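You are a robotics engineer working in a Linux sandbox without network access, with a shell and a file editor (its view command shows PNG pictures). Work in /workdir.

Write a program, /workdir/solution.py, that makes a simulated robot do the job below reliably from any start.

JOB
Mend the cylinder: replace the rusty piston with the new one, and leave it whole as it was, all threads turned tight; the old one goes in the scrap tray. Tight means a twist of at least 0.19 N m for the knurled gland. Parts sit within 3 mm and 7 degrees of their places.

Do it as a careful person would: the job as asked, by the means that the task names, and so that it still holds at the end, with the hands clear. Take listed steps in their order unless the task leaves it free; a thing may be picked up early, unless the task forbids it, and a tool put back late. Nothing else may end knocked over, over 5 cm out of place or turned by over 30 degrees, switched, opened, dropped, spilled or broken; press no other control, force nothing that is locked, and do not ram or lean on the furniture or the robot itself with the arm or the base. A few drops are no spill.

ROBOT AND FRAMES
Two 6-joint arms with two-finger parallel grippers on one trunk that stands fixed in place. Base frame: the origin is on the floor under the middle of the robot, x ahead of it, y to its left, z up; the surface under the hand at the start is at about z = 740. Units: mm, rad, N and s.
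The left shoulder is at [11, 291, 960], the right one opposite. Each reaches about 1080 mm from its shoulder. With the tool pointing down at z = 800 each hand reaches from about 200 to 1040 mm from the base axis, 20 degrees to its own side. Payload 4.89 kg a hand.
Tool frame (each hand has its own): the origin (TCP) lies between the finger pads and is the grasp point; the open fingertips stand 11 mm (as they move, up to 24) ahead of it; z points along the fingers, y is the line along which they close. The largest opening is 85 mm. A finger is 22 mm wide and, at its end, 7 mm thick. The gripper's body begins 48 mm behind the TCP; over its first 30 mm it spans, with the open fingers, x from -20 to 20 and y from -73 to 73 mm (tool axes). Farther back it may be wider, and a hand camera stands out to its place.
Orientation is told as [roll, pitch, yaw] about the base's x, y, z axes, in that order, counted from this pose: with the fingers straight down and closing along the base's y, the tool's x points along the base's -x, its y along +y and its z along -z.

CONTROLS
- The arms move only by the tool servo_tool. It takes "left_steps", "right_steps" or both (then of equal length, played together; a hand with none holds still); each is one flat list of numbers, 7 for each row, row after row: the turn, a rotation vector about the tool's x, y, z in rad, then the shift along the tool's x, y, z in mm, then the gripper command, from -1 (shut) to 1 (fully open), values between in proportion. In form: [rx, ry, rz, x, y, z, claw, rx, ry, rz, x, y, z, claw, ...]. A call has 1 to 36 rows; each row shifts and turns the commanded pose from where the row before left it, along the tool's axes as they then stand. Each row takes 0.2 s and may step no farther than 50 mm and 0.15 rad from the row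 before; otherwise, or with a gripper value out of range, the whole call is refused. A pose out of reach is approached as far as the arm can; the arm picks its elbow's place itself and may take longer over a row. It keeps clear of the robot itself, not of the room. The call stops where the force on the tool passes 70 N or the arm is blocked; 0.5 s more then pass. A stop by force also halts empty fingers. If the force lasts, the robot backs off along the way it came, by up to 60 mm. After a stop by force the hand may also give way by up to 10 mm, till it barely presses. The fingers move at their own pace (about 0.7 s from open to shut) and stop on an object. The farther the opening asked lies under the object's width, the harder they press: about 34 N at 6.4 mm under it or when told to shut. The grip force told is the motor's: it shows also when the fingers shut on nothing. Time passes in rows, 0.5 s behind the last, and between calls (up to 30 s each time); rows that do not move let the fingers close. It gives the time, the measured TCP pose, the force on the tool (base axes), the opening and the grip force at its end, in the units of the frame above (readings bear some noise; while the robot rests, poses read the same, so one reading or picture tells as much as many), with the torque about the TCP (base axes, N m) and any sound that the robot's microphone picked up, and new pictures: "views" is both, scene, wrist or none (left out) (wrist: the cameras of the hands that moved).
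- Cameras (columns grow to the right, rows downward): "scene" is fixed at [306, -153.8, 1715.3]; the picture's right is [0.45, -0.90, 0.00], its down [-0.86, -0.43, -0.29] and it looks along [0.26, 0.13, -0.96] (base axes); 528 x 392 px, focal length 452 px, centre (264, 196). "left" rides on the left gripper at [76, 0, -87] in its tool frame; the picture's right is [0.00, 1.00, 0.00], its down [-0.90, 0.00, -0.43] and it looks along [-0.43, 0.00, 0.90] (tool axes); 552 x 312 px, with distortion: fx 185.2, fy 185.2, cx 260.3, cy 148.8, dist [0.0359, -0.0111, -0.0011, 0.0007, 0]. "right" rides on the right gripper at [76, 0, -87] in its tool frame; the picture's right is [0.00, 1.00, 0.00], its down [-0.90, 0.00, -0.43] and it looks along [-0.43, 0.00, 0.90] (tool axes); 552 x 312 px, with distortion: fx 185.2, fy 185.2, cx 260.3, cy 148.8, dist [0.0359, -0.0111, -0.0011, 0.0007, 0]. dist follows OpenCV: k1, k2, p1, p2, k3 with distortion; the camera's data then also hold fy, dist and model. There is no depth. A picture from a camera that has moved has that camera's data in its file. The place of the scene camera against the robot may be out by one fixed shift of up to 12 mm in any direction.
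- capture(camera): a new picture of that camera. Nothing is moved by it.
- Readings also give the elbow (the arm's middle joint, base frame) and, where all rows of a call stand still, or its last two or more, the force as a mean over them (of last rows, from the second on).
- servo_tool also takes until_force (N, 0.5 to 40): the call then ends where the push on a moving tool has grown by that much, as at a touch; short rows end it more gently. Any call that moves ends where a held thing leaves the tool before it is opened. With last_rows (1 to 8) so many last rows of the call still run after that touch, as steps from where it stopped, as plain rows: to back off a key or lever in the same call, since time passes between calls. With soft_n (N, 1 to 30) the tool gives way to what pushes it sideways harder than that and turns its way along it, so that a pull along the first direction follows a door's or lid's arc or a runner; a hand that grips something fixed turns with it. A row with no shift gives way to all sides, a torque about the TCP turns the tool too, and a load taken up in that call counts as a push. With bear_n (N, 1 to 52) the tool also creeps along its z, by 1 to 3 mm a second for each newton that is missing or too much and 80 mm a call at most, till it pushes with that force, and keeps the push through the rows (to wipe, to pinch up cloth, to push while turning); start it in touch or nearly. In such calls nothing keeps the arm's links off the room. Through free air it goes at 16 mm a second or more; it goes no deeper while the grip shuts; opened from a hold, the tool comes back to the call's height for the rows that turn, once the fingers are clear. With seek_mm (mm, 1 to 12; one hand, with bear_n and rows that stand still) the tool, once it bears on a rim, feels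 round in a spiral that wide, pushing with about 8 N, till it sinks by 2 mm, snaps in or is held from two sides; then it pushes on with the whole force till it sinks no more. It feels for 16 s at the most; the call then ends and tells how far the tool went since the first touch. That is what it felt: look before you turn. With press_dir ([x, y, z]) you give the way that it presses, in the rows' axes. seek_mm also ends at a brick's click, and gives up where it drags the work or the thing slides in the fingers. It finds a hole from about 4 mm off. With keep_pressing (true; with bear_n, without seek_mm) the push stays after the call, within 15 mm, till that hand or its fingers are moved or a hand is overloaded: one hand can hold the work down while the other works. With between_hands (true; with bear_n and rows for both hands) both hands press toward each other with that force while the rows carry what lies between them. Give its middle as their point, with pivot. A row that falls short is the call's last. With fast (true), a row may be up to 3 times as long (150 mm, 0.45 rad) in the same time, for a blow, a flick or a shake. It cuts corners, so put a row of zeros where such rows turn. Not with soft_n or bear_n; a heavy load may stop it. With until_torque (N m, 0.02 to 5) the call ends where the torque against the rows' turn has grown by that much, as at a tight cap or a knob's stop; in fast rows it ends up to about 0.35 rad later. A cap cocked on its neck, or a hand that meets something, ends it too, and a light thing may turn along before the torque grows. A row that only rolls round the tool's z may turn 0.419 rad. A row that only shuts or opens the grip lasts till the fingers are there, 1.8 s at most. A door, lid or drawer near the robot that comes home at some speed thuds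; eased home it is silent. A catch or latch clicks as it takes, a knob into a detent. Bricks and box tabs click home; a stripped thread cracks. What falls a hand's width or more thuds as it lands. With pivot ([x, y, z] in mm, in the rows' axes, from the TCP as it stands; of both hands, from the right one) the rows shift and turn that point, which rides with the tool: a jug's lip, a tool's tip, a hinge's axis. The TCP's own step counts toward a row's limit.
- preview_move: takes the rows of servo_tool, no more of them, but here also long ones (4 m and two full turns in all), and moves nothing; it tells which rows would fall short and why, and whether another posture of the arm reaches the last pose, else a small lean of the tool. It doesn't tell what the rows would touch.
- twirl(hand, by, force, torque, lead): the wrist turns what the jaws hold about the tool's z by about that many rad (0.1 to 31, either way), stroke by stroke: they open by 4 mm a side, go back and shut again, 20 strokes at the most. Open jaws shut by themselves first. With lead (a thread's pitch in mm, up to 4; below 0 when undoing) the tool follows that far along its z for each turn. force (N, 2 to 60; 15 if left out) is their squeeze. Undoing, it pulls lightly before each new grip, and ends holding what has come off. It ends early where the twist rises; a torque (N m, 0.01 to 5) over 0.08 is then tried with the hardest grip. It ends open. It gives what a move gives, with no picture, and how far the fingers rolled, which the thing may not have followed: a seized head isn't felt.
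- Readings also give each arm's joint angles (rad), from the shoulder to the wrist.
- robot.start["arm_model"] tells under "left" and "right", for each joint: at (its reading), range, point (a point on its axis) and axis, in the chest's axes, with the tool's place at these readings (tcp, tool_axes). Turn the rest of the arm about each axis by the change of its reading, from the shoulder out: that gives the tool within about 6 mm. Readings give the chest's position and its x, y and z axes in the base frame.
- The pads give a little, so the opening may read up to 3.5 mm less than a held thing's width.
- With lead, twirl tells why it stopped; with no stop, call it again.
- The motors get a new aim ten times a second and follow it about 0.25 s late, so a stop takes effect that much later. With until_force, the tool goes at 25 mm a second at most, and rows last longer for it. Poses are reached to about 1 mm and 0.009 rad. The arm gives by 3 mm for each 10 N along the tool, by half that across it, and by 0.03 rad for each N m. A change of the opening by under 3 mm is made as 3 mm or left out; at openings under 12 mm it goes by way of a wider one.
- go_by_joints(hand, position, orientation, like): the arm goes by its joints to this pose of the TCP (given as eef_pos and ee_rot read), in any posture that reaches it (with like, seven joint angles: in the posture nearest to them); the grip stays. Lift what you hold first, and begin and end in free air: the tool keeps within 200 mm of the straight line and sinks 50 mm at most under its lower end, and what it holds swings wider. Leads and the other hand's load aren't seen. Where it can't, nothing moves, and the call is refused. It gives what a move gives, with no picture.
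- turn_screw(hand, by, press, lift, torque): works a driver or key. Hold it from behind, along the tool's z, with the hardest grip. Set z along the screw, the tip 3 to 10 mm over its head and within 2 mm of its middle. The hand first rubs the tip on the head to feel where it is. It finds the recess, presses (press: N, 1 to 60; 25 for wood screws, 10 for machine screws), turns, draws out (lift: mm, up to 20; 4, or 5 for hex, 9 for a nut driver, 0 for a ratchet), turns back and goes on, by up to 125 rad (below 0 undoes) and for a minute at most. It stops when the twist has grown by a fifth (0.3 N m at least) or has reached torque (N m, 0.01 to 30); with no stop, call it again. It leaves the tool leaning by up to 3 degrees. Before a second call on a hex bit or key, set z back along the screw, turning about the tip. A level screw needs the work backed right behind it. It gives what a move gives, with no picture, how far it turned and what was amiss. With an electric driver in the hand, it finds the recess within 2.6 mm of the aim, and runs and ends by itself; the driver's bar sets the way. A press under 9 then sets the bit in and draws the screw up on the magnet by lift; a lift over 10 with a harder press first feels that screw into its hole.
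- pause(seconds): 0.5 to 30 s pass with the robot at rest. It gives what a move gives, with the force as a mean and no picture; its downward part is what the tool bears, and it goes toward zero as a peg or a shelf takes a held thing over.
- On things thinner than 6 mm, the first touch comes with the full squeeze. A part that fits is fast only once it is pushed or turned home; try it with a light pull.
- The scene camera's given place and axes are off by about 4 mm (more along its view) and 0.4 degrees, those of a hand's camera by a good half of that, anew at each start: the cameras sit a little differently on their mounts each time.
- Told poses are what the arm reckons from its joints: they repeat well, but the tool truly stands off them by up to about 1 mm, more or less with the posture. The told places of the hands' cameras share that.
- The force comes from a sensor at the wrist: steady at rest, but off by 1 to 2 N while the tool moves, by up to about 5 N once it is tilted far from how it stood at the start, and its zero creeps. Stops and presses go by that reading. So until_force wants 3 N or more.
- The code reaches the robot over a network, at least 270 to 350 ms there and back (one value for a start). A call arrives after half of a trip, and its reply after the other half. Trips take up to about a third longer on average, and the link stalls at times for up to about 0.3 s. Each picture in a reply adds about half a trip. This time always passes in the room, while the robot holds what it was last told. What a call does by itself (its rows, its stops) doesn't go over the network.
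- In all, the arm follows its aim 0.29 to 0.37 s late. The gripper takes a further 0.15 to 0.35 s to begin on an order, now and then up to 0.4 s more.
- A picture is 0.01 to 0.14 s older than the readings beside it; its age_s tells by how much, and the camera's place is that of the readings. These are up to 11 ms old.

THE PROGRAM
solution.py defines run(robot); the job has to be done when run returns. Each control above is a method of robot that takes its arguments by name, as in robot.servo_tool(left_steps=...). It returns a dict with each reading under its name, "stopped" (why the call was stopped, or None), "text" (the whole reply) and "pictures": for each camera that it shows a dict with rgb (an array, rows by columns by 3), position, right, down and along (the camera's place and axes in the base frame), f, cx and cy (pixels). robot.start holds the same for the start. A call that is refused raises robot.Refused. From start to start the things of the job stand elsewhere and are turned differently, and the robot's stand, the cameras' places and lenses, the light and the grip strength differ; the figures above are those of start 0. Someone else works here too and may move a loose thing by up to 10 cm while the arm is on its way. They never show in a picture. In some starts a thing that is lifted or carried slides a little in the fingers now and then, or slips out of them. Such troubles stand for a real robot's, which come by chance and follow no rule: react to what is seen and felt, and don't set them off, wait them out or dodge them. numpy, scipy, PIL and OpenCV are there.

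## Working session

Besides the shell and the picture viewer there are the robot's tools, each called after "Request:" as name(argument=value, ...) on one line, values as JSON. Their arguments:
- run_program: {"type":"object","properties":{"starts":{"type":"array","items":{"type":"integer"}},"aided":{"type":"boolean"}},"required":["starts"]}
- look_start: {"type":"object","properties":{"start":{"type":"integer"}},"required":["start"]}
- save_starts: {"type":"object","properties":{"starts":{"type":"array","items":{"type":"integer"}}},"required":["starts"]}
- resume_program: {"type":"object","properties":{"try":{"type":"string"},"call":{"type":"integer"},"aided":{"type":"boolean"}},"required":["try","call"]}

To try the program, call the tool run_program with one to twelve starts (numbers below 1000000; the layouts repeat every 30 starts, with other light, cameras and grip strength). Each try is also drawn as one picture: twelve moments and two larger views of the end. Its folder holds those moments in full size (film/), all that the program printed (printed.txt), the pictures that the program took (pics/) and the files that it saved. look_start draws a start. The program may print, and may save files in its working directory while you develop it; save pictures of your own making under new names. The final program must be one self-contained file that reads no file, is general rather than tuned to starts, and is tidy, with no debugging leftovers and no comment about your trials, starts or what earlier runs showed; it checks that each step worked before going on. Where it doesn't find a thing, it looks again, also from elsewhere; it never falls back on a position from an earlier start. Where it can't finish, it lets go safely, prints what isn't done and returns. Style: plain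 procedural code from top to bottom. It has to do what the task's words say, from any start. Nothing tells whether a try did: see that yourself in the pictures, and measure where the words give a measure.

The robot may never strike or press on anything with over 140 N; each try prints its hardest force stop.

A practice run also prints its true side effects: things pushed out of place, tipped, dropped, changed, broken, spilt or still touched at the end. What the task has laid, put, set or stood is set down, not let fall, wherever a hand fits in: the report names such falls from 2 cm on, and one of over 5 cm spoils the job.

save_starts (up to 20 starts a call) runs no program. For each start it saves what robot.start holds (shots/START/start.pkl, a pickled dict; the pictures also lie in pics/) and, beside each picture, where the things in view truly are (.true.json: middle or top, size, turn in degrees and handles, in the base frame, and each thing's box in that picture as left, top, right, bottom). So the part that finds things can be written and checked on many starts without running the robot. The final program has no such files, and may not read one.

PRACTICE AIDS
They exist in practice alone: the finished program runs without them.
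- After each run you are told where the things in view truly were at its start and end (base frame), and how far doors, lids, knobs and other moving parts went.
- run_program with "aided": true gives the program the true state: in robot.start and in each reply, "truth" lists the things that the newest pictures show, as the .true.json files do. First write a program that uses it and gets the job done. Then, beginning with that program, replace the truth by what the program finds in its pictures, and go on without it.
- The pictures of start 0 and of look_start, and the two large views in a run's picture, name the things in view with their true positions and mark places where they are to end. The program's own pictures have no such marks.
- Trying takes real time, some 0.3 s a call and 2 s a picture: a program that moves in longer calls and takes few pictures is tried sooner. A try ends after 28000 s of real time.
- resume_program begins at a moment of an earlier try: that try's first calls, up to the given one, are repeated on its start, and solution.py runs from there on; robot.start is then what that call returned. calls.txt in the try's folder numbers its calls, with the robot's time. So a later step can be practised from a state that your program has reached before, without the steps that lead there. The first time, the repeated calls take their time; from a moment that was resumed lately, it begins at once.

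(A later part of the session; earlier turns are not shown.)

View /workdir/m0.png

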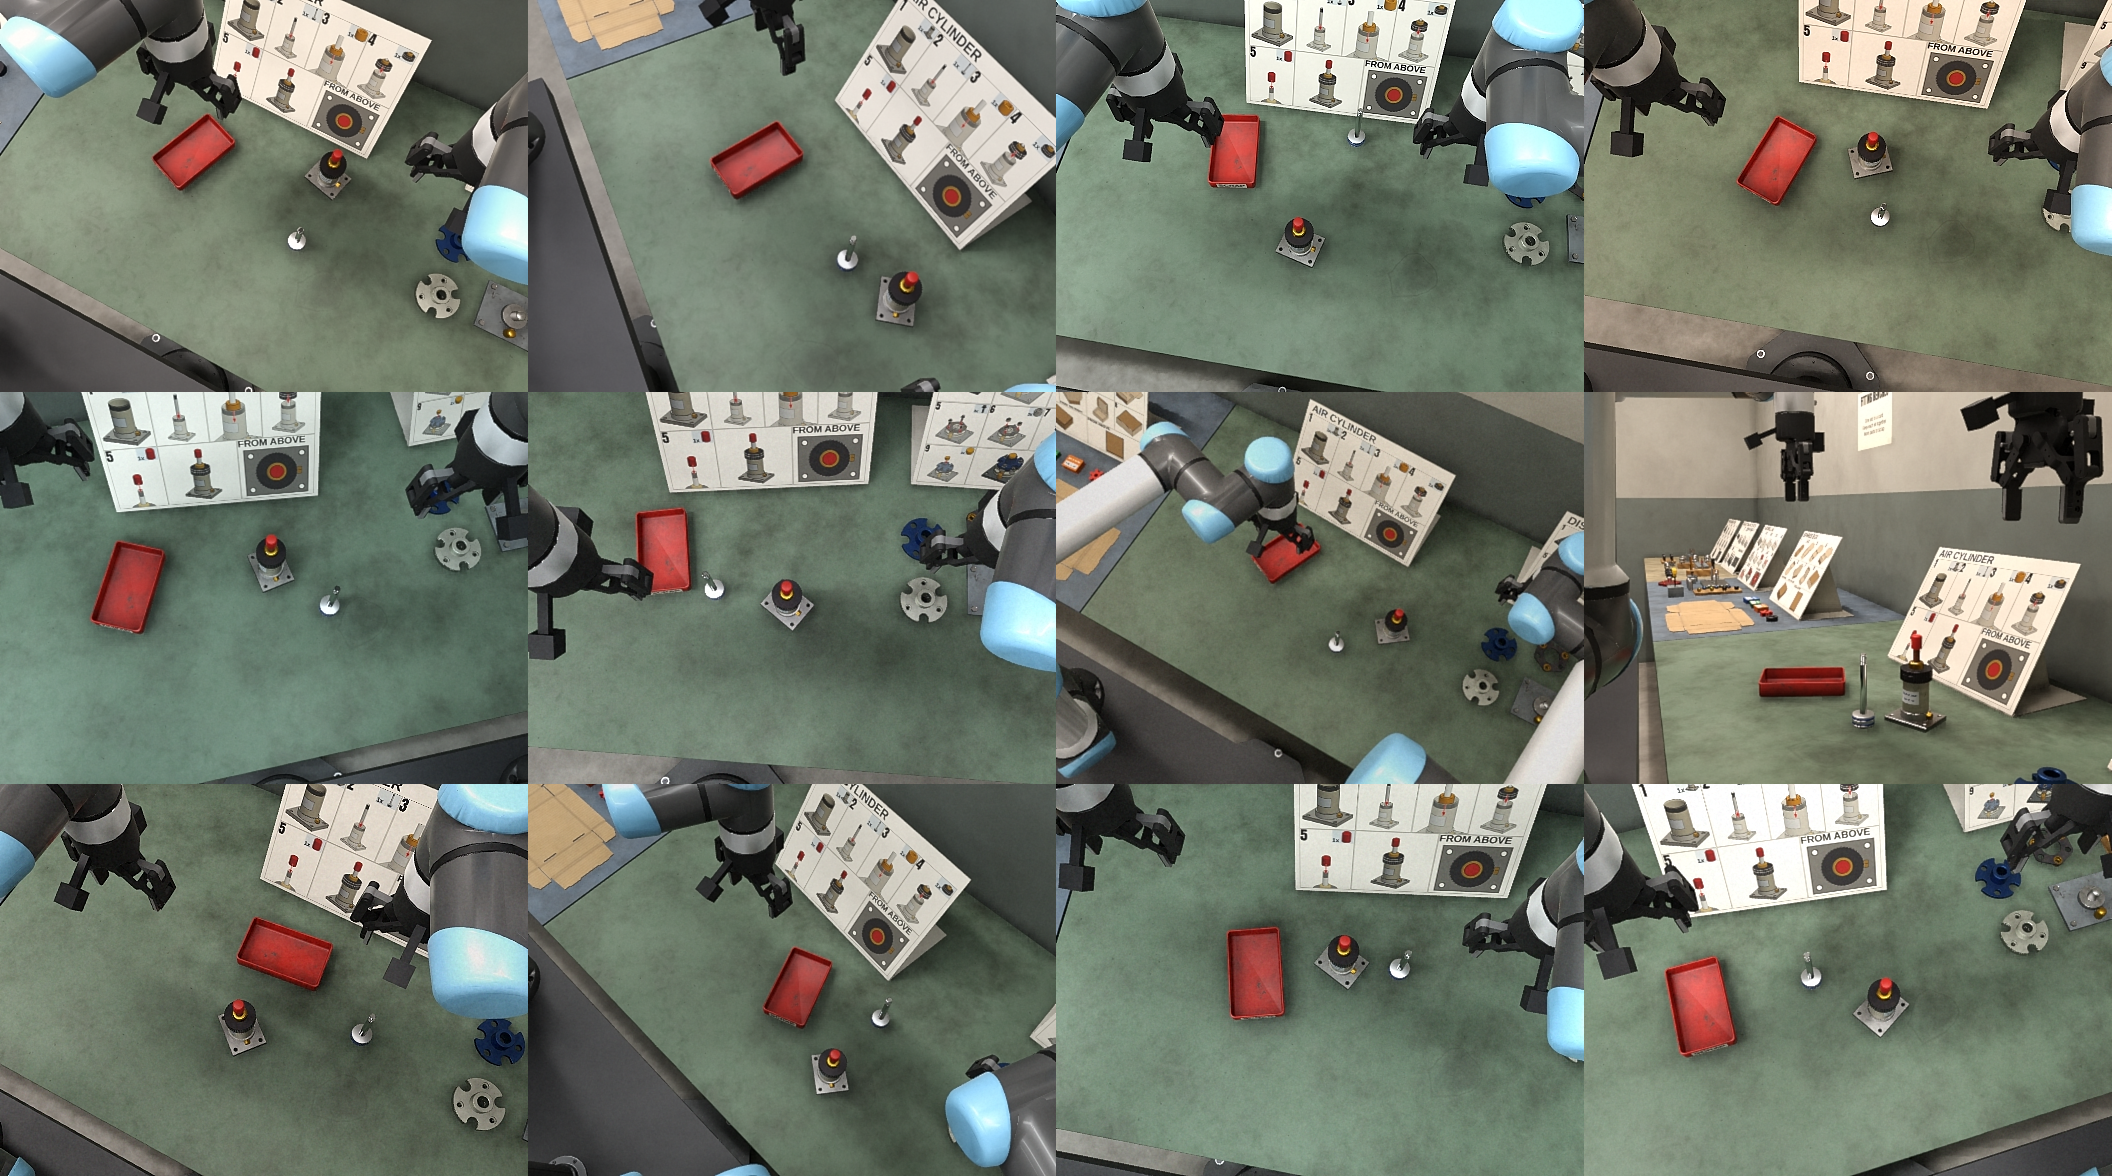

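View /workdir/m1.png

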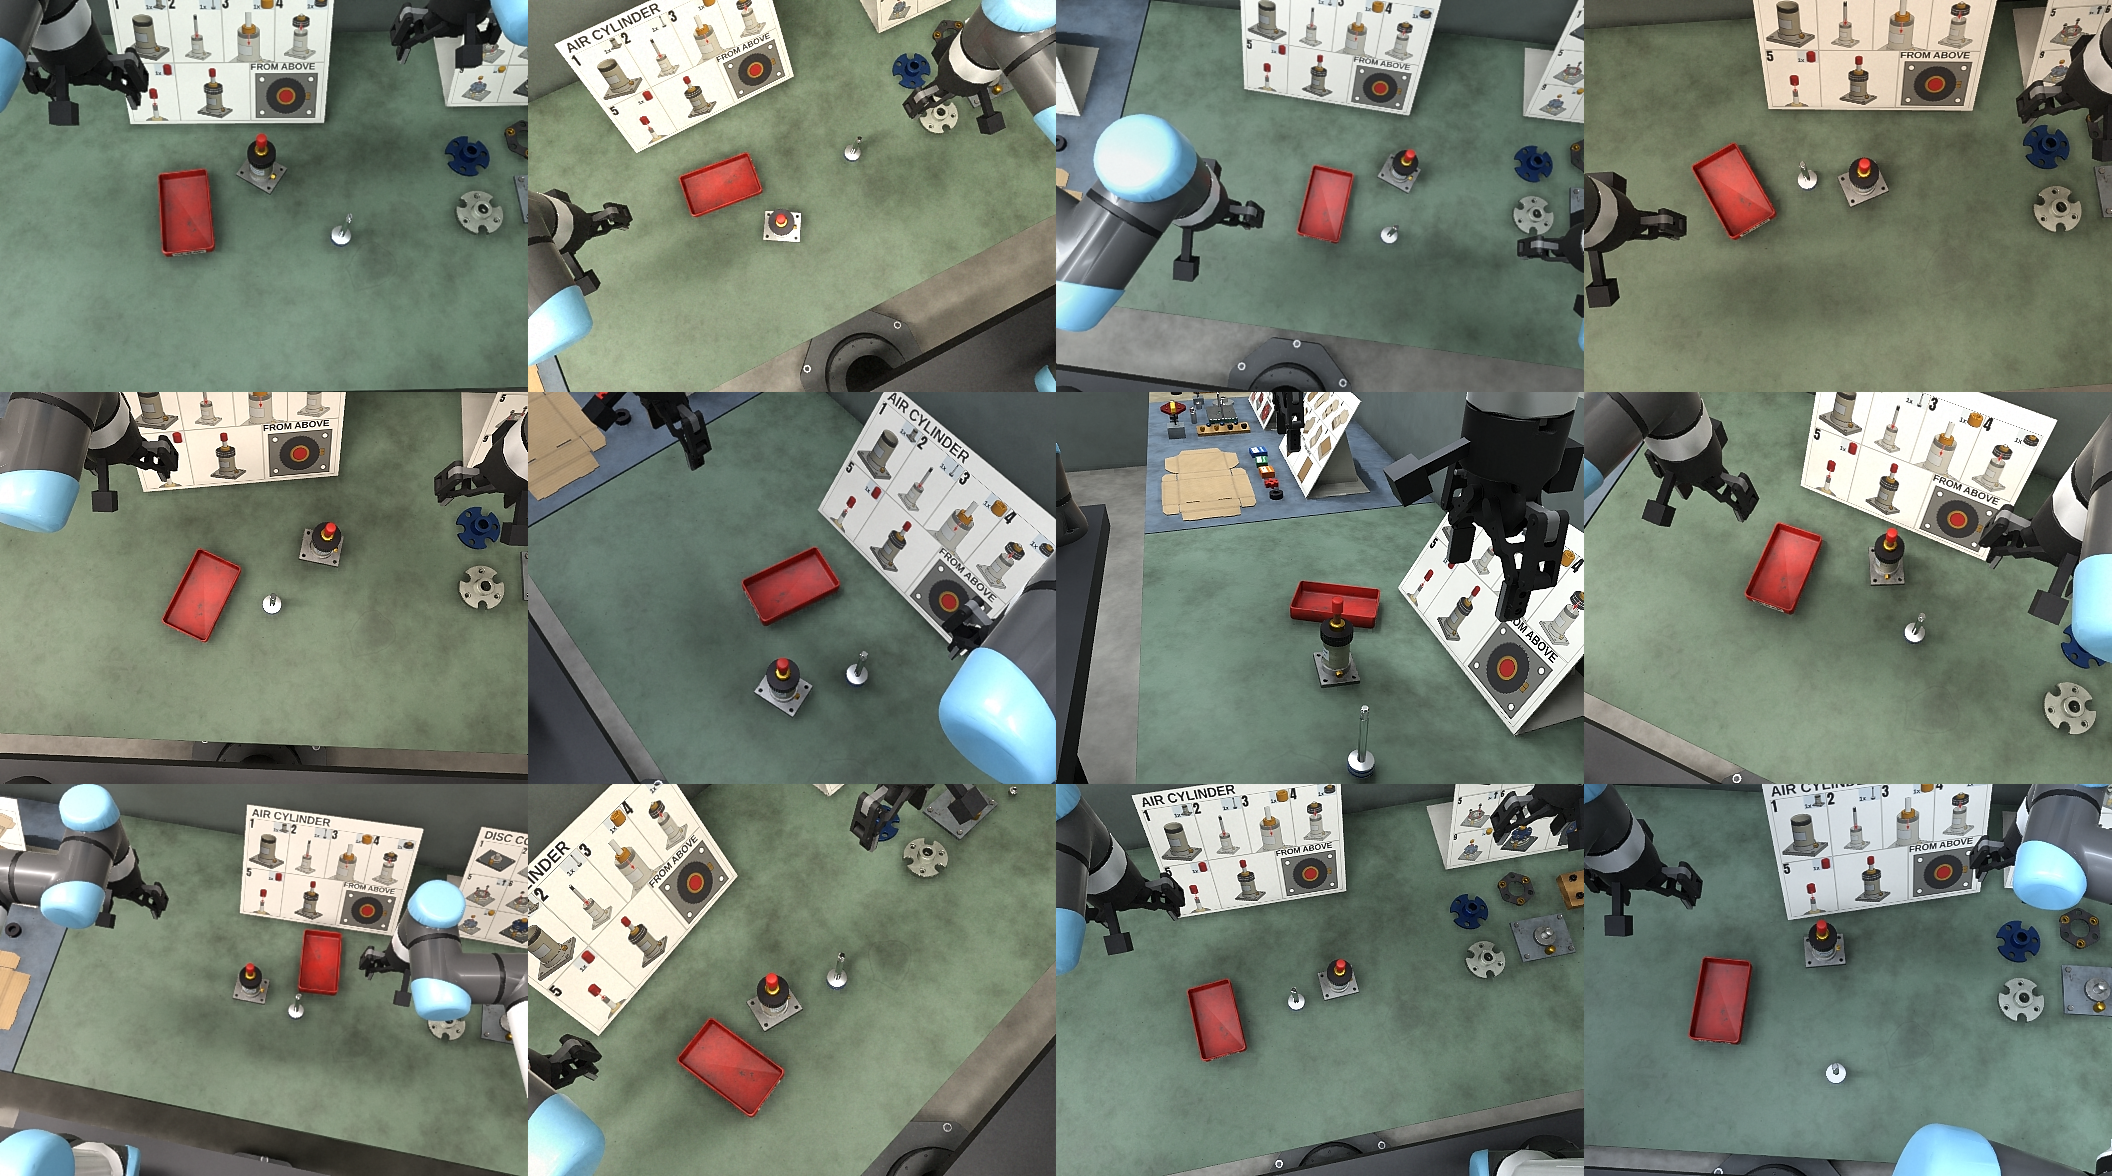

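```bash
cd /workdir; python3 -c "
from PIL import Image
W=Image.new('RGB',(1800,1000))
W.paste(Image.open('shots/7/pics/000_scene.png').crop((250,140,500,350)).resize((900,756),Image.LANCZOS),(0,0))
W.paste(Image.open('shots/18/pics/000_scene.png').resize((900,668),Image.LANCZOS),(900,0))
W.save('v0.png')"
```

```text
(no output)
```

View /workdir/v0.png

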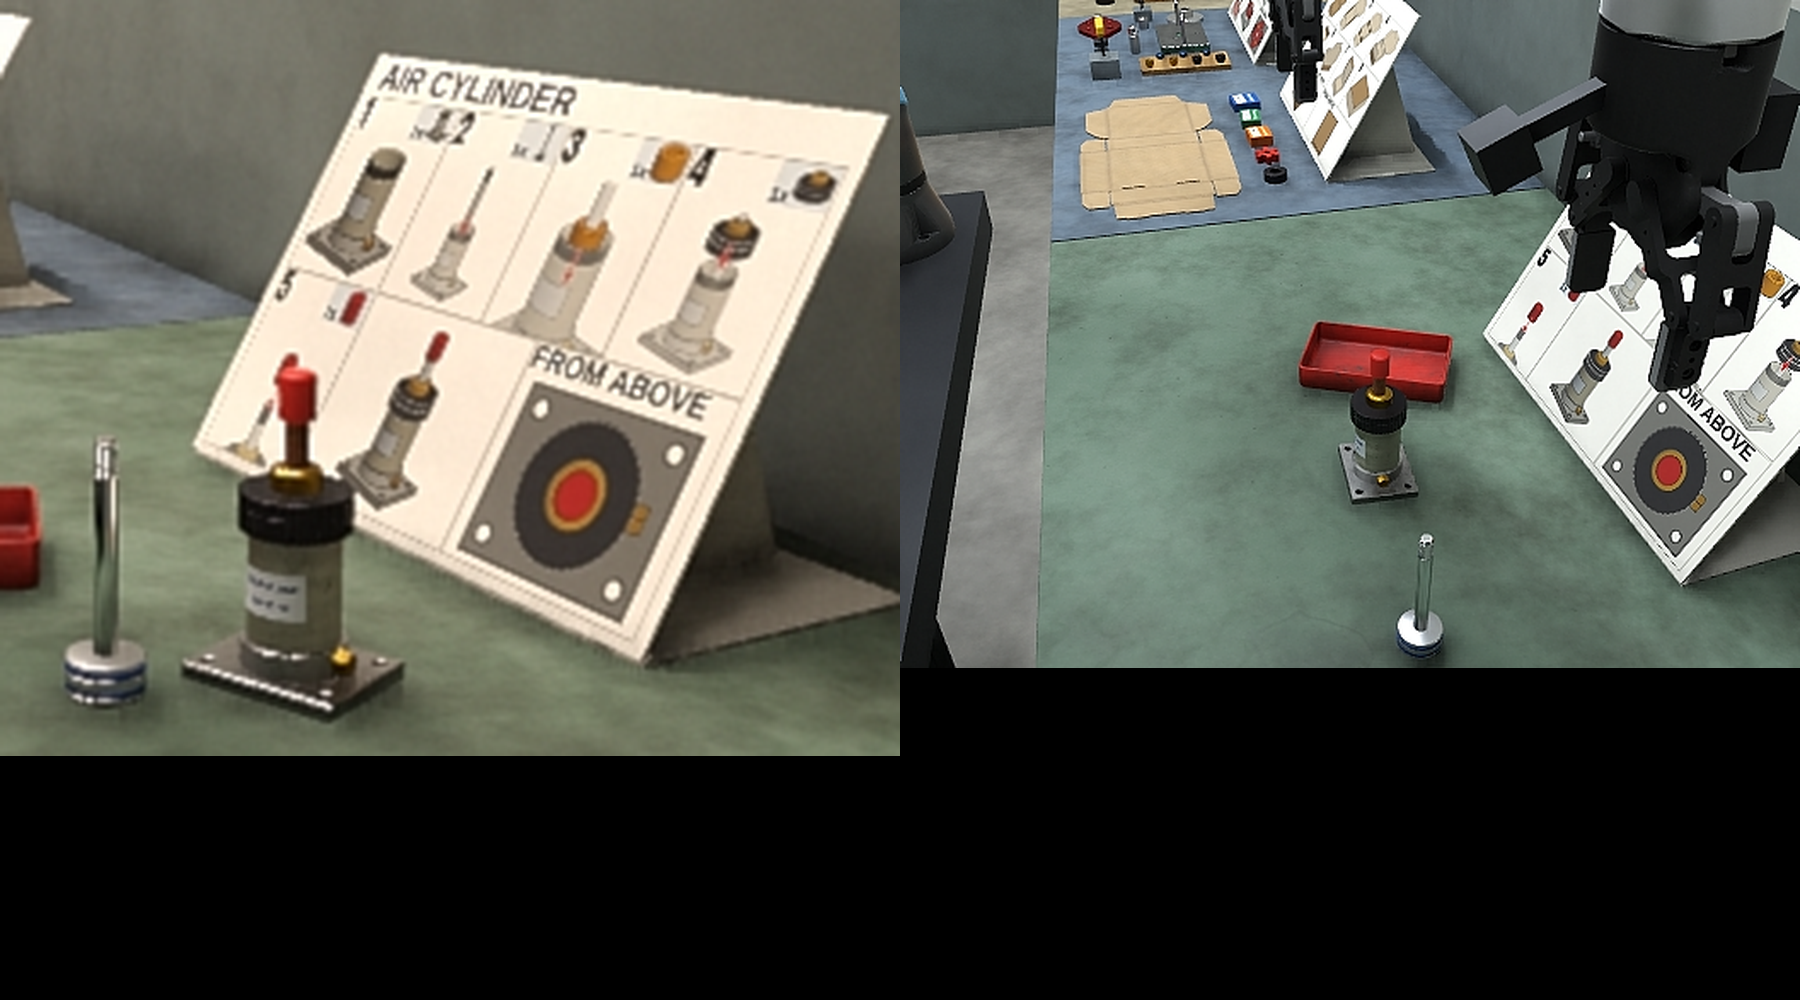

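```bash
mkdir -p /workdir/dev; cd /workdir; cat > dev/lib0.py <<'E'
import numpy as np, pickle
from scipy.spatial.transform import Rotation as Rot
R0=np.diag([-1.,1,-1])
def rpy(r=0,p=0,y=0): return Rot.from_euler('xyz',[r,p,y]).as_matrix()@R0
S={}
def note(r):
    S.update({k:v for k,v in r.items() if k!='pictures'}); return r
def pose(h): return np.array(S[h+'_eef_pos'],float), rpy(*S[h+'_ee_rot'])
G={'left':1.,'right':1.}
def claw(w): return float(np.clip(w/42.5-1,-1,1))
def rows(p0,Ra,p1,Rb,g,step=45,turn=0.14,n=None):
    rv=Rot.from_matrix(Ra.T@Rb).as_rotvec()
    n=n or max(1,int(np.ceil(max(np.linalg.norm(p1-p0)/step,np.linalg.norm(rv)/turn))))
    out=[];R=Ra
    for i in range(n):
        out.append(list(rv/n)+list(R.T@(p1-p0)/n)+[g]); R=R@Rot.from_rotvec(rv/n).as_matrix()
    return out
def servo(robot,h,rs,views='none',**k):
    r=None
    for i in range(0,len(rs),36):
        last=i+36>=len(rs)
        r=note(robot.servo_tool(**{h+'_steps':[float(x) for row in rs[i:i+36] for x in row]},views=views if last else 'none',**k))
        if r['stopped']: break
    return r
def show(tag,h,r):
    print(tag,'t',r['clock'],'p',r[h+'_eef_pos'],'rot',r[h+'_ee_rot'],'F',r[h+'_wrist_force'],'T',r[h+'_torque'],'op',r[h+'_opening'],'ff',r[h+'_finger_force'],'stop',r['stopped'])
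def move(robot,h,p=None,R=None,g=None,step=45,views='none',tag='move',still=0,**k):
    p0,Ra=pose(h)
    if g is not None: G[h]=g
    p=p0 if p is None else np.array(p,float); R=Ra if R is None else R
    r=servo(robot,h,rows(p0,Ra,p,R,G[h],step)+[[0]*6+[G[h]]]*still,views,**k)
    show(tag,h,r); return r
def grip(robot,h,w,views='none'):
    G[h]=claw(w); r=servo(robot,h,[[0]*6+[G[h]]],views); show('grip %g'%w,h,r); return r
def truth(r,name):
    for t in r.get('truth',[]):
        if t['name']==name and 'centre' in t: return t
def tprint(r):
    for t in r.get('truth',[]):
        if 'centre' in t and not any(k in t['name'] for k in ('hub','leaflet','disc','screw','tray')): print('    T',t['name'],t['centre'],t['size'],t['yaw'],t['tilt'],t['foot_top_z'])
E
cat > dev/e1.py <<'E'
def run(robot):
    note(robot.start); print(robot.start.keys()); print(robot.start['truth'])
    c=np.array([669,-129,0.]); n=np.array([502,-129,0.])
    h='right'
    r=move(robot,h,[620,-60,1060],rpy(0,-0.6,0),views='wrist'); print(r['text'])
    r=move(robot,h,[720,30,1000],rpy(0,-0.7,0),views='wrist')
    r=move(robot,h,[660,-129,1000],rpy())
    r=move(robot,h,c+[0,0,930],rpy(),views='wrist');tprint(r)
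    r=move(robot,h,c+[0,0,885],rpy(),views='both')
    r=move(robot,h,c+[0,0,930],rpy())
    r=move(robot,h,n+[0,0,930],rpy(),views='wrist')
    r=move(robot,h,n+[0,0,860],rpy(),views='wrist')
    r=move(robot,h,n+[0,0,930],rpy())
    r=move(robot,h,c+[0,0,930],rpy())
    r=move(robot,h,c+[0,0,895],rpy())
    r=grip(robot,h,30,views='wrist')
    r=grip(robot,h,15,views='wrist')
    for i in range(6):
        r=move(robot,h,c+[0,0,900+5*i],rpy(),still=2,views='wrist' if i in (1,5) else 'none');tprint(r)
    r=move(robot,h,c+[0,0,960],rpy(),still=2,views='both');tprint(r); print(r['text'])
E
cat dev/lib0.py dev/e1.py > solution.py
```

```text
(no output)
```

Request:
run_program(starts=[0], aided=true)

```text
start 0: the program ran to its end; ended at 33 s after 20 calls; force stops 0; side effects: cyl guard is still touched; picture: runs/003_start0/film.png
truly, at the start (base frame, mm): cylinder barrel middle [669.0, -129.0, 784.0], turned -106.0 degrees; new piston middle [502.0, -129.0, 803.0], turned 3.0 degrees; thread guard middle [669.0, -129.0, 881.0], turned -106.0 degrees; knurled gland middle [669.0, -129.0, 832.0], turned -106.0 degrees; rusty piston middle [669.0, -129.0, 825.0], turned -106.0 degrees; scrap tray top [585.0, 172.0, 744.0], turned 68.0 degrees; scrap tray middle [585.0, 172.0, 755.0], turned -112.0 degrees; thick lobed hub middle [531.0, -445.0, 756.0], turned -90.0 degrees; leaflet middle [856.0, 15.0, 873.0], turned -92.0 degrees; thin lobed hub middle [661.0, -444.0, 756.0], turned -55.0 degrees
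truly, at the end (base frame, mm): cylinder barrel middle [669.0, -129.0, 784.0], turned -106.0 degrees; new piston middle [502.0, -129.0, 803.0], turned 3.0 degrees; thread guard middle [669.0, -129.0, 947.0], turned -106.0 degrees; knurled gland middle [669.0, -129.0, 832.0], turned -106.0 degrees; rusty piston middle [669.0, -129.0, 825.0], turned -106.0 degrees; scrap tray top [585.0, 172.0, 744.0], turned 68.0 degrees; leaflet middle [856.0, 15.0, 873.0], turned -92.0 degrees; scrap tray middle [585.0, 172.0, 755.0], turned -112.0 degrees; thin lobed hub middle [661.0, -444.0, 756.0], turned -55.0 degrees; thick lobed hub middle [531.0, -445.0, 756.0], turned -90.0 degrees
move t 29.6 p [668.8, -129.1, 919.8] rot [-0.007, -0.003, -0.005] F [0.4, 0.4, -0.6] T [-0.06, 0.07, -0.01] op 18.5 ff 18.8 stop None
    T cylinder barrel [669.0, -129.0, 784.0] [84.0, 68.0, 88.0] -106.0 0 [740.0, 828.0]
    T new piston [502.0, -129.0, 803.0] [39.0, 39.0, 126.0] 3.0 0 [740.0, 866.0]
    T thread guard [669.0, -129.0, 907.0] [19.0, 19.0, 23.0] -106.0 0 [895.0, 918.0]
    T knurled gland [669.0, -129.0, 832.0] [56.0, 56.0, 31.0] -106.0 0 [816.0, 847.0]
    T rusty piston [669.0, -129.0, 825.0] [39.0, 39.0, 126.0] -106.0 0 [762.0, 888.0]
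move t 31.2 p [669.7, -128.6, 925.1] rot [0.002, 0.0, 0.003] F [0.7, 0.5, -0.6] T [-0.05, 0.13, -0.01] op 18.5 ff 19.3 stop None
    T cylinder barrel [669.0, -129.0, 784.0] [84.0, 68.0, 88.0] -106.0 0 [740.0, 828.0]
    T new piston [502.0, -129.0, 803.0] [39.0, 39.0, 126.0] 3.0 0 [740.0, 866.0]
    T thread guard [670.0, -128.0, 912.0] [19.0, 19.0, 23.0] -105.0 0 [901.0, 924.0]
    T knurled gland [669.0, -129.0, 832.0] [56.0, 56.0, 31.0] -106.0 0 [816.0, 847.0]
    T rusty piston [669.0, -129.0, 825.0] [39.0, 39.0, 126.0] -106.0 0 [762.0, 888.0]
move t 32.9 p [668.6, -129.1, 960.0] rot [0.002, 0.002, -0.005] F [0.4, 0.0, -0.3] T [0.02, 0.08, -0.01] op 18.5 ff 18.9 stop None
    T cylinder barrel [669.0, -129.0, 784.0] [84.0, 68.0, 88.0] -106.0 0 [740.0, 828.0]
    T new piston [502.0, -129.0, 803.0] [39.0, 39.0, 126.0] 3.0 0 [740.0, 866.0]
    T thread guard [669.0, -129.0, 947.0] [19.0, 19.0, 23.0] -106.0 0 [935.0, 958.0]
    T knurled gland [669.0, -129.0, 832.0] [56.0, 56.0, 31.0] -106.0 0 [816.0, 847.0]
    T rusty piston [669.0, -129.0, 825.0] [39.0, 39.0, 126.0] -106.0 0 [762.0, 888.0]
clock: 32.9
left_eef_pos: [553.2, 89.9, 1121.9]
left_ee_rot: [0.0, 0.0, 0.002]
left_wrist_force: [0.3, 0.1, -0.1]
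left_mean force: [0.21, -0.07, -0.25]
left_torque: [-0.03, 0.06, 0.03]
left_opening: 85.3
left_finger_force: 0.0
left_joint angles: [0.361, 0.204, 0.0, 1.396, 1.602, 1.571, 0.363]
left_elbow: [138.0, 383.0, 1376.0]
right_eef_pos: [668.6, -129.1, 960.0]
right_ee_rot: [0.002, 0.002, -0.005]
right_wrist_force: [0.4, 0.0, -0.3]
right_mean force: [-0.09, -0.14, -0.01]
right_torque: [0.02, 0.08, -0.01]
right_opening: 18.5
right_finger_force: 18.9
right_joint angles: [0.244, 0.473, 0.0, 1.452, 1.925, 1.569, 0.251]
right_elbow: [245.9, -365.9, 1337.8]
right joints allow a turn about the tool's z of: [2.793, -3.316]
chest position: [-0.1, 0.2, 959.9]
chest axes: [[1.0, 0.0, 0.0], [0.0, 1.0, 0.0], [0.0, 0.0, 1.0]]
```

```bash
cd /workdir; ls runs/003_start0 runs/003_start0/pics runs/003_start0/film; grep -v '^    T' runs/003_start0/printed.txt | cut -c1-220 | head -60; cat runs/003_start0/calls.txt | head -30
cat > dev/mont.py <<'E'
import sys,glob
from PIL import Image, ImageDraw
out=sys.argv[1]; cols=int(sys.argv[2]); sc=float(sys.argv[3]); fs=sys.argv[4:]
ims=[Image.open(f).convert('RGB') for f in fs]
w=int(max(i.width for i in ims)*sc); h=int(max(i.height for i in ims)*sc)
W=Image.new('RGB',(w*cols,h*((len(ims)+cols-1)//cols)))
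for j,(im,f) in enumerate(zip(ims,fs)):
    im=im.resize((int(im.width*sc),int(im.height*sc)),Image.LANCZOS); ImageDraw.Draw(im).text((3,3),f[-34:],fill=(255,255,0))
    W.paste(im,(w*(j%cols),h*(j//cols)))
W.save(out)
E
python3 dev/mont.py v0.png 2 1.7 $(ls runs/003_start0/pics/*right.png | head -7 | tail -6)
```

```text
runs/003_start0:
calls.txt
film
film.png
pics
printed.txt
solution.py

runs/003_start0/film:
00_0s.png
01_6s.png
02_6s.png
03_8s.png
04_14s.png
05_20s.png
06_20s.png
07_25s.png
08_31s.png
09_33s.png
10_33s.png
11_33s.png

runs/003_start0/pics:
000_left.json
000_left.png
000_right.json
000_right.png
000_scene.json
000_scene.png
001_right.json
001_right.png
002_right.json
002_right.png
005_right.json
005_right.png
006_right.json
006_right.png
006_scene.json
006_scene.png
008_right.json
008_right.png
009_right.json
009_right.png
014_right.json
014_right.png
016_right.json
016_right.png
018_right.json
018_right.png
023_right.json
023_right.png
025_right.json
025_right.png
025_scene.json
025_scene.png
dict_keys(['stopped', 'text', 'clock', 'left_eef_pos', 'left_ee_rot', 'left_wrist_force', 'left_torque', 'left_opening', 'left_finger_force', 'left_joint angles', 'left_elbow', 'right_eef_pos', 'right_ee_rot', 'right_wri
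[{'name': 'cylinder barrel', 'centre': [669.0, -129.0, 784.0], 'size': [84.0, 68.0, 88.0], 'yaw': -106.0, 'tilt': 0, 'foot_top_z': [740.0, 828.0]}, {'name': 'new piston', 'centre': [502.0, -129.0, 803.0], 'size': [39.0, 
move t 2.0 p [619.2, -60.8, 1059.5] rot [0.0, -0.599, -0.002] F [0.0, -0.9, -1.7] T [0.13, -0.09, 0.09] op 85.3 ff 0.2 stop None
clock: 2.0
left_eef_pos: [553.2, 90.1, 1121.9]
left_ee_rot: [0.0, 0.0, 0.002]
left_wrist_force: [0.2, 0.0, -0.2]
left_torque: [0.0, 0.03, 0.01]
left_opening: 85.3
left_finger_force: 0.1
left_joint angles: [0.361, 0.204, 0.0, 1.396, 1.6, 1.571, 0.363]
left_elbow: [138.0, 383.0, 1376.0]
right_eef_pos: [619.2, -60.8, 1059.5]
right_ee_rot: [0.0, -0.599, -0.002]
right_wrist_force: [0.0, -0.9, -1.7]
right_torque: [0.13, -0.09, 0.09]
right_opening: 85.3
right_finger_force: 0.2
right_joint angles: [0.461, 0.232, 0.0, 1.775, 2.557, 1.826, 0.391]
right_elbow: [145.1, -369.9, 1374.1]
right joints allow a turn about the tool's z of: [2.618, -3.316]
chest position: [-0.1, 0.2, 959.9]
chest axes: [[1.0, 0.0, 0.0], [0.0, 1.0, 0.0], [0.0, 0.0, 1.0]]
move t 3.5 p [661.9, -22.4, 1034.5] rot [0.0, -0.64, -0.002] F [0.2, -0.6, -2.3] T [0.08, -0.12, 0.08] op 85.3 ff 0.0 stop None
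move t 5.6 p [659.9, -128.7, 1001.1] rot [-0.002, -0.005, 0.001] F [0.4, 0.5, 0.1] T [-0.06, 0.07, 0.0] op 85.3 ff 0.0 stop None
move t 7.0 p [669.2, -128.9, 929.0] rot [0.004, 0.002, 0.002] F [0.6, 0.0, 0.2] T [-0.01, 0.11, 0.01] op 85.3 ff 0.1 stop None
move t 8.3 p [669.0, -128.7, 885.7] rot [0.004, 0.002, 0.002] F [0.1, 0.6, -0.3] T [-0.08, 0.02, 0.01] op 85.3 ff 0.1 stop None
move t 9.7 p [668.5, -129.3, 929.4] rot [-0.005, -0.004, 0.002] F [0.2, -0.3, -0.2] T [0.05, 0.06, -0.02] op 85.3 ff 0.0 stop None
move t 11.5 p [502.2, -128.0, 930.0] rot [0.002, 0.002, -0.007] F [0.4, 0.6, -0.2] T [-0.1, 0.08, 0.01] op 85.3 ff 0.0 stop None
move t 13.0 p [502.6, -129.1, 861.0] rot [0.0, 0.003, 0.002] F [0.7, 0.3, 0.2] T [-0.05, 0.12, 0.0] op 85.3 ff 0.1 stop None
move t 14.5 p [501.6, -129.5, 929.4] rot [-0.007, -0.002, 0.002] F [0.4, 0.5, -0.3] T [-0.07, 0.07, -0.01] op 85.3 ff 0.1 stop None
move t 16.2 p [668.9, -129.0, 930.1] rot [0.002, 0.003, 0.004] F [-0.1, 0.4, -0.1] T [-0.07, 0.01, 0.01] op 85.3 ff 0.1 stop None
move t 17.4 p [668.8, -128.9, 894.8] rot [0.002, 0.002, -0.007] F [0.4, 0.2, -0.2] T [-0.04, 0.08, 0.02] op 85.3 ff 0.1 stop None
grip 30 t 19.5 p [668.8, -128.9, 894.6] rot [0.002, 0.0, -0.005] F [0.3, 0.2, -0.1] T [-0.02, 0.07, 0.01] op 30.4 ff 0.0 stop None
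grip 15 t 21.4 p [668.8, -129.0, 894.6] rot [0.0, 0.0, -0.005] F [0.3, -0.2, -0.2] T [-0.01, 0.08, 0.01] op 18.5 ff 19.3 stop None
move t 23.3 p [669.5, -128.6, 900.4] rot [0.002, 0.0, 0.004] F [0.1, 0.0, -0.4] T [-0.03, 0.05, -0.02] op 18.5 ff 19.4 stop None
move t 24.8 p [668.8, -129.0, 905.2] rot [0.002, 0.0, -0.007] F [0.3, 0.0, -0.6] T [-0.02, 0.07, -0.01] op 18.5 ff 19.8 stop None
move t 26.5 p [668.8, -129.1, 909.9] rot [0.002, 0.0, 0.004] F [0.0, 0.2, -0.2] T [-0.03, 0.01, -0.02] op 18.5 ff 18.8 stop None
move t 28.1 p [668.8, -129.0, 915.1] rot [0.002, 0.0, 0.004] F [0.4, 0.5, -0.4] T [-0.07, 0.07, -0.01] op 18.5 ff 19.2 stop None
move t 29.6 p [668.8, -129.1, 919.8] rot [-0.007, -0.003, -0.005] F [0.4, 0.4, -0.6] T [-0.06, 0.07, -0.01] op 18.5 ff 18.8 stop None
move t 31.2 p [669.7, -128.6, 925.1] rot [0.002, 0.0, 0.003] F [0.7, 0.5, -0.6] T [-0.05, 0.13, -0.01] op 18.5 ff 19.3 stop None
move t 32.9 p [668.6, -129.1, 960.0] rot [0.002, 0.002, -0.005] F [0.4, 0.0, -0.3] T [0.02, 0.08, -0.01] op 18.5 ff 18.9 stop None
clock: 32.9
left_eef_pos: [553.2, 89.9, 1121.9]
left_ee_rot: [0.0, 0.0, 0.002]
left_wrist_force: [0.3, 0.1, -0.1]
left_mean force: [0.21, -0.07, -0.25]
left_torque: [-0.03, 0.06, 0.03]
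left_opening: 85.3
left_finger_force: 0.0
left_joint angles: [0.361, 0.204, 0.0, 1.396, 1.602, 1.571, 0.363]
left_elbow: [138.0, 383.0, 1376.0]
right_eef_pos: [668.6, -129.1, 960.0]
right_ee_rot: [0.002, 0.002, -0.005]
right_wrist_force: [0.4, 0.0, -0.3]
right_mean force: [-0.09, -0.14, -0.01]
right_torque: [0.02, 0.08, -0.01]
right_opening: 18.5
right_finger_force: 18.9
right_joint angles: [0.244, 0.473, 0.0, 1.452, 1.925, 1.569, 0.251]
1 2.0 s servo_tool
2 3.5 s servo_tool
3 5.6 s servo_tool
4 7.0 s servo_tool
5 8.3 s servo_tool
6 9.7 s servo_tool
7 11.5 s servo_tool
8 13.0 s servo_tool
9 14.5 s servo_tool
10 16.2 s servo_tool
11 17.4 s servo_tool
12 19.5 s servo_tool
13 21.4 s servo_tool
14 23.3 s servo_tool
15 24.8 s servo_tool
16 26.5 s servo_tool
17 28.1 s servo_tool
18 29.6 s servo_tool
19 31.2 s servo_tool
20 32.9 s servo_tool
```

View /workdir/v0.png

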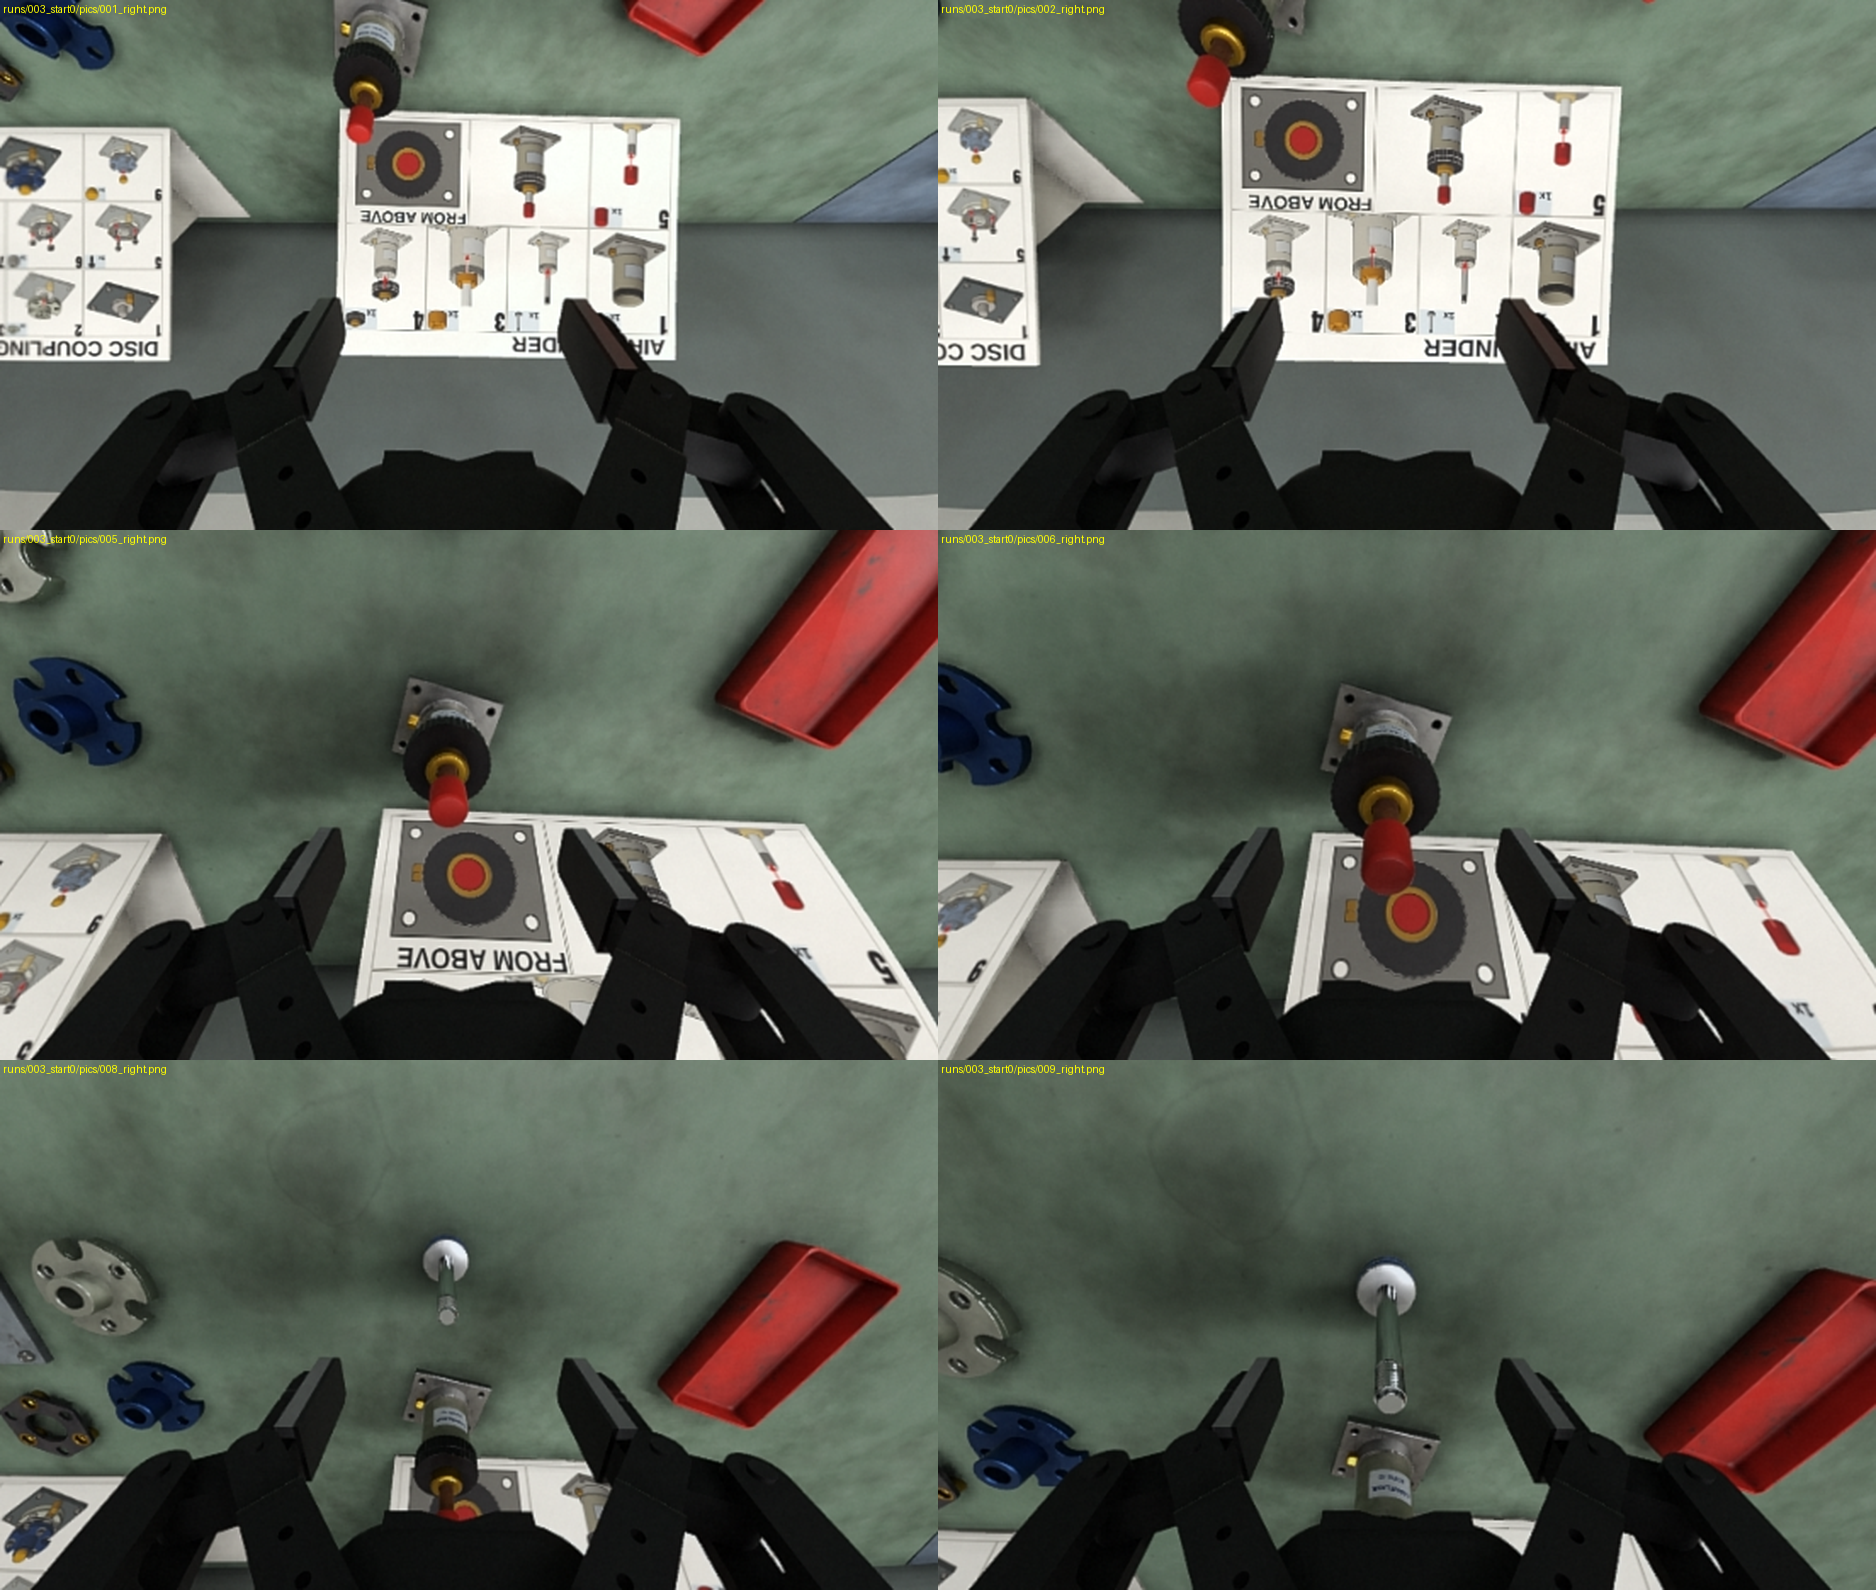

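```bash
cd /workdir; cat > dev/e2.py <<'E'
def run(robot):
    note(robot.start); G['right']=claw(15)
    c=np.array([669,-129,0.]); n=np.array([502,-129,0.])
    h='right'
    d=np.array([620,-260,0.])
    r=move(robot,h,d+[0,0,960],rpy())
    r=move(robot,h,d+[0,0,775],rpy())
    r=move(robot,h,d+[0,0,760],rpy(),until_force=3,step=3,views='wrist');tprint(r)
    r=grip(robot,h,35)
    r=move(robot,h,d+[0,0,940],rpy())
    r=move(robot,h,c+[0,0,940],rpy(),g=1,views='wrist')
    r=move(robot,h,c+[0,0,855],rpy())
    for i in range(4):
        r=servo(robot,h,[[0,0,0,0,0,3,1]]); show('z',h,r)
    r=grip(robot,h,50,views='wrist');tprint(r)
    r=note(robot.twirl(hand=h,by=-1.5,force=30,lead=-1.5)); print(r['text'])
    r=robot.capture(camera='scene'); print(r.keys()); tprint(r)
    r=robot.capture(camera='right'); tprint(r)
E
cat dev/lib0.py dev/e2.py > solution.py
```

```text
(no output)
```

Request:
resume_program(try="003_start0", call=20, aided=true)

```text
start 0: the program ran to its end; ended at 64 s after 15 calls; force stops 0; side effects: none; picture: runs/004_start0/film.png
truly, at the start (base frame, mm): cylinder barrel middle [669.0, -129.0, 784.0], turned -106.0 degrees; new piston middle [502.0, -129.0, 803.0], turned 3.0 degrees; thread guard middle [669.0, -129.0, 881.0], turned -106.0 degrees; knurled gland middle [669.0, -129.0, 832.0], turned -106.0 degrees; rusty piston middle [669.0, -129.0, 825.0], turned -106.0 degrees; scrap tray top [585.0, 172.0, 744.0], turned 68.0 degrees; scrap tray middle [585.0, 172.0, 755.0], turned -112.0 degrees; thick lobed hub middle [531.0, -445.0, 756.0], turned -90.0 degrees; leaflet middle [856.0, 15.0, 873.0], turned -92.0 degrees; thin lobed hub middle [661.0, -444.0, 756.0], turned -55.0 degrees
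truly, at the end (base frame, mm): cylinder barrel middle [669.0, -129.0, 784.0], turned -37.0 degrees; new piston middle [502.0, -129.0, 803.0], turned 3.0 degrees; thread guard middle [620.0, -260.0, 751.0], turned -105.0 degrees; knurled gland middle [669.0, -129.0, 832.0], turned -20.0 degrees; rusty piston middle [669.0, -129.0, 825.0], turned -37.0 degrees; scrap tray top [585.0, 172.0, 744.0], turned 68.0 degrees; leaflet middle [856.0, 15.0, 873.0], turned -92.0 degrees; scrap tray middle [585.0, 172.0, 755.0], turned -112.0 degrees; thin lobed hub middle [661.0, -444.0, 756.0], turned -55.0 degrees; thick lobed hub middle [531.0, -445.0, 756.0], turned -90.0 degrees
1.1 p [669.2, -128.1, 846.0] rot [0.0, -0.005, 0.002] F [0.6, 0.3, 0.1] T [-0.04, 0.11, -0.02] op 85.3 ff 0.1 stop None
z t 52.2 p [669.1, -128.3, 843.0] rot [0.0, -0.004, 0.002] F [-0.1, 0.0, 0.1] T [-0.01, 0.0, 0.0] op 85.3 ff 0.0 stop None
grip 50 t 54.6 p [669.1, -128.8, 843.2] rot [-0.002, -0.005, 0.0] F [0.9, -2.7, 0.4] T [-0.02, -0.02, 0.01] op 55.6 ff 26.9 stop None
    T cylinder barrel [669.0, -129.0, 784.0] [84.0, 68.0, 88.0] -106.0 0 [740.0, 828.0]
    T new piston [502.0, -129.0, 803.0] [39.0, 39.0, 126.0] 3.0 0 [740.0, 866.0]
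    T thread guard [620.0, -260.0, 751.0] [19.0, 19.0, 23.0] -105.0 0 [740.0, 763.0]
    T knurled gland [669.0, -129.0, 832.0] [56.0, 56.0, 31.0] -106.0 0 [816.0, 847.0]
    T rusty piston [669.0, -129.0, 825.0] [39.0, 39.0, 126.0] -106.0 0 [762.0, 888.0]
clock: 62.8
left_eef_pos: [553.2, 89.8, 1121.9]
left_ee_rot: [0.0, 0.0, 0.002]
left_wrist_force: [0.4, -0.2, 0.1]
left_mean force: [0.37, -0.17, 0.17]
left_torque: [0.03, 0.06, 0.02]
left_opening: 85.3
left_finger_force: 0.0
left_joint angles: [0.363, 0.204, 0.0, 1.396, 1.602, 1.571, 0.363]
left_elbow: [138.0, 383.0, 1376.0]
right_eef_pos: [669.4, -128.1, 844.1]
right_ee_rot: [-0.003, -0.005, 1.496]
right_wrist_force: [0.3, -0.3, 0.0]
right_mean force: [0.2, 0.02, -1.08]
right_torque: [0.03, 0.06, -0.01]
right_opening: 69.9
right_finger_force: 0.0
right_joint angles: [0.246, 0.6, 0.0, 1.583, 2.189, 1.567, -1.25]
right_elbow: [291.0, -355.1, 1311.0]
chest position: [-0.1, 0.2, 959.9]
chest axes: [[1.0, 0.0, 0.0], [0.0, 1.0, 0.0], [0.0, 0.0, 1.0]]
fingers rolled: -1.501
strokes: 2
dict_keys(['stopped', 'text', 'taken', 'truth', 'pictures'])
    T cylinder barrel [669.0, -129.0, 784.0] [84.0, 68.0, 88.0] -37.0 0 [740.0, 828.0]
    T new piston [502.0, -129.0, 803.0] [39.0, 39.0, 126.0] 3.0 0 [740.0, 866.0]
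    T thread guard [620.0, -260.0, 751.0] [19.0, 19.0, 23.0] -105.0 0 [740.0, 763.0]
    T knurled gland [669.0, -129.0, 832.0] [56.0, 56.0, 31.0] -20.0 0 [816.0, 847.0]
    T rusty piston [669.0, -129.0, 825.0] [39.0, 39.0, 126.0] -37.0 0 [762.0, 888.0]
    T cylinder barrel [669.0, -129.0, 784.0] [84.0, 68.0, 88.0] -37.0 0 [740.0, 828.0]
    T new piston [502.0, -129.0, 803.0] [39.0, 39.0, 126.0] 3.0 0 [740.0, 866.0]
    T thread guard [620.0, -260.0, 751.0] [19.0, 19.0, 23.0] -105.0 0 [740.0, 763.0]
    T knurled gland [669.0, -129.0, 832.0] [56.0, 56.0, 31.0] -20.0 0 [816.0, 847.0]
    T rusty piston [669.0, -129.0, 825.0] [39.0, 39.0, 126.0] -37.0 0 [762.0, 888.0]
```

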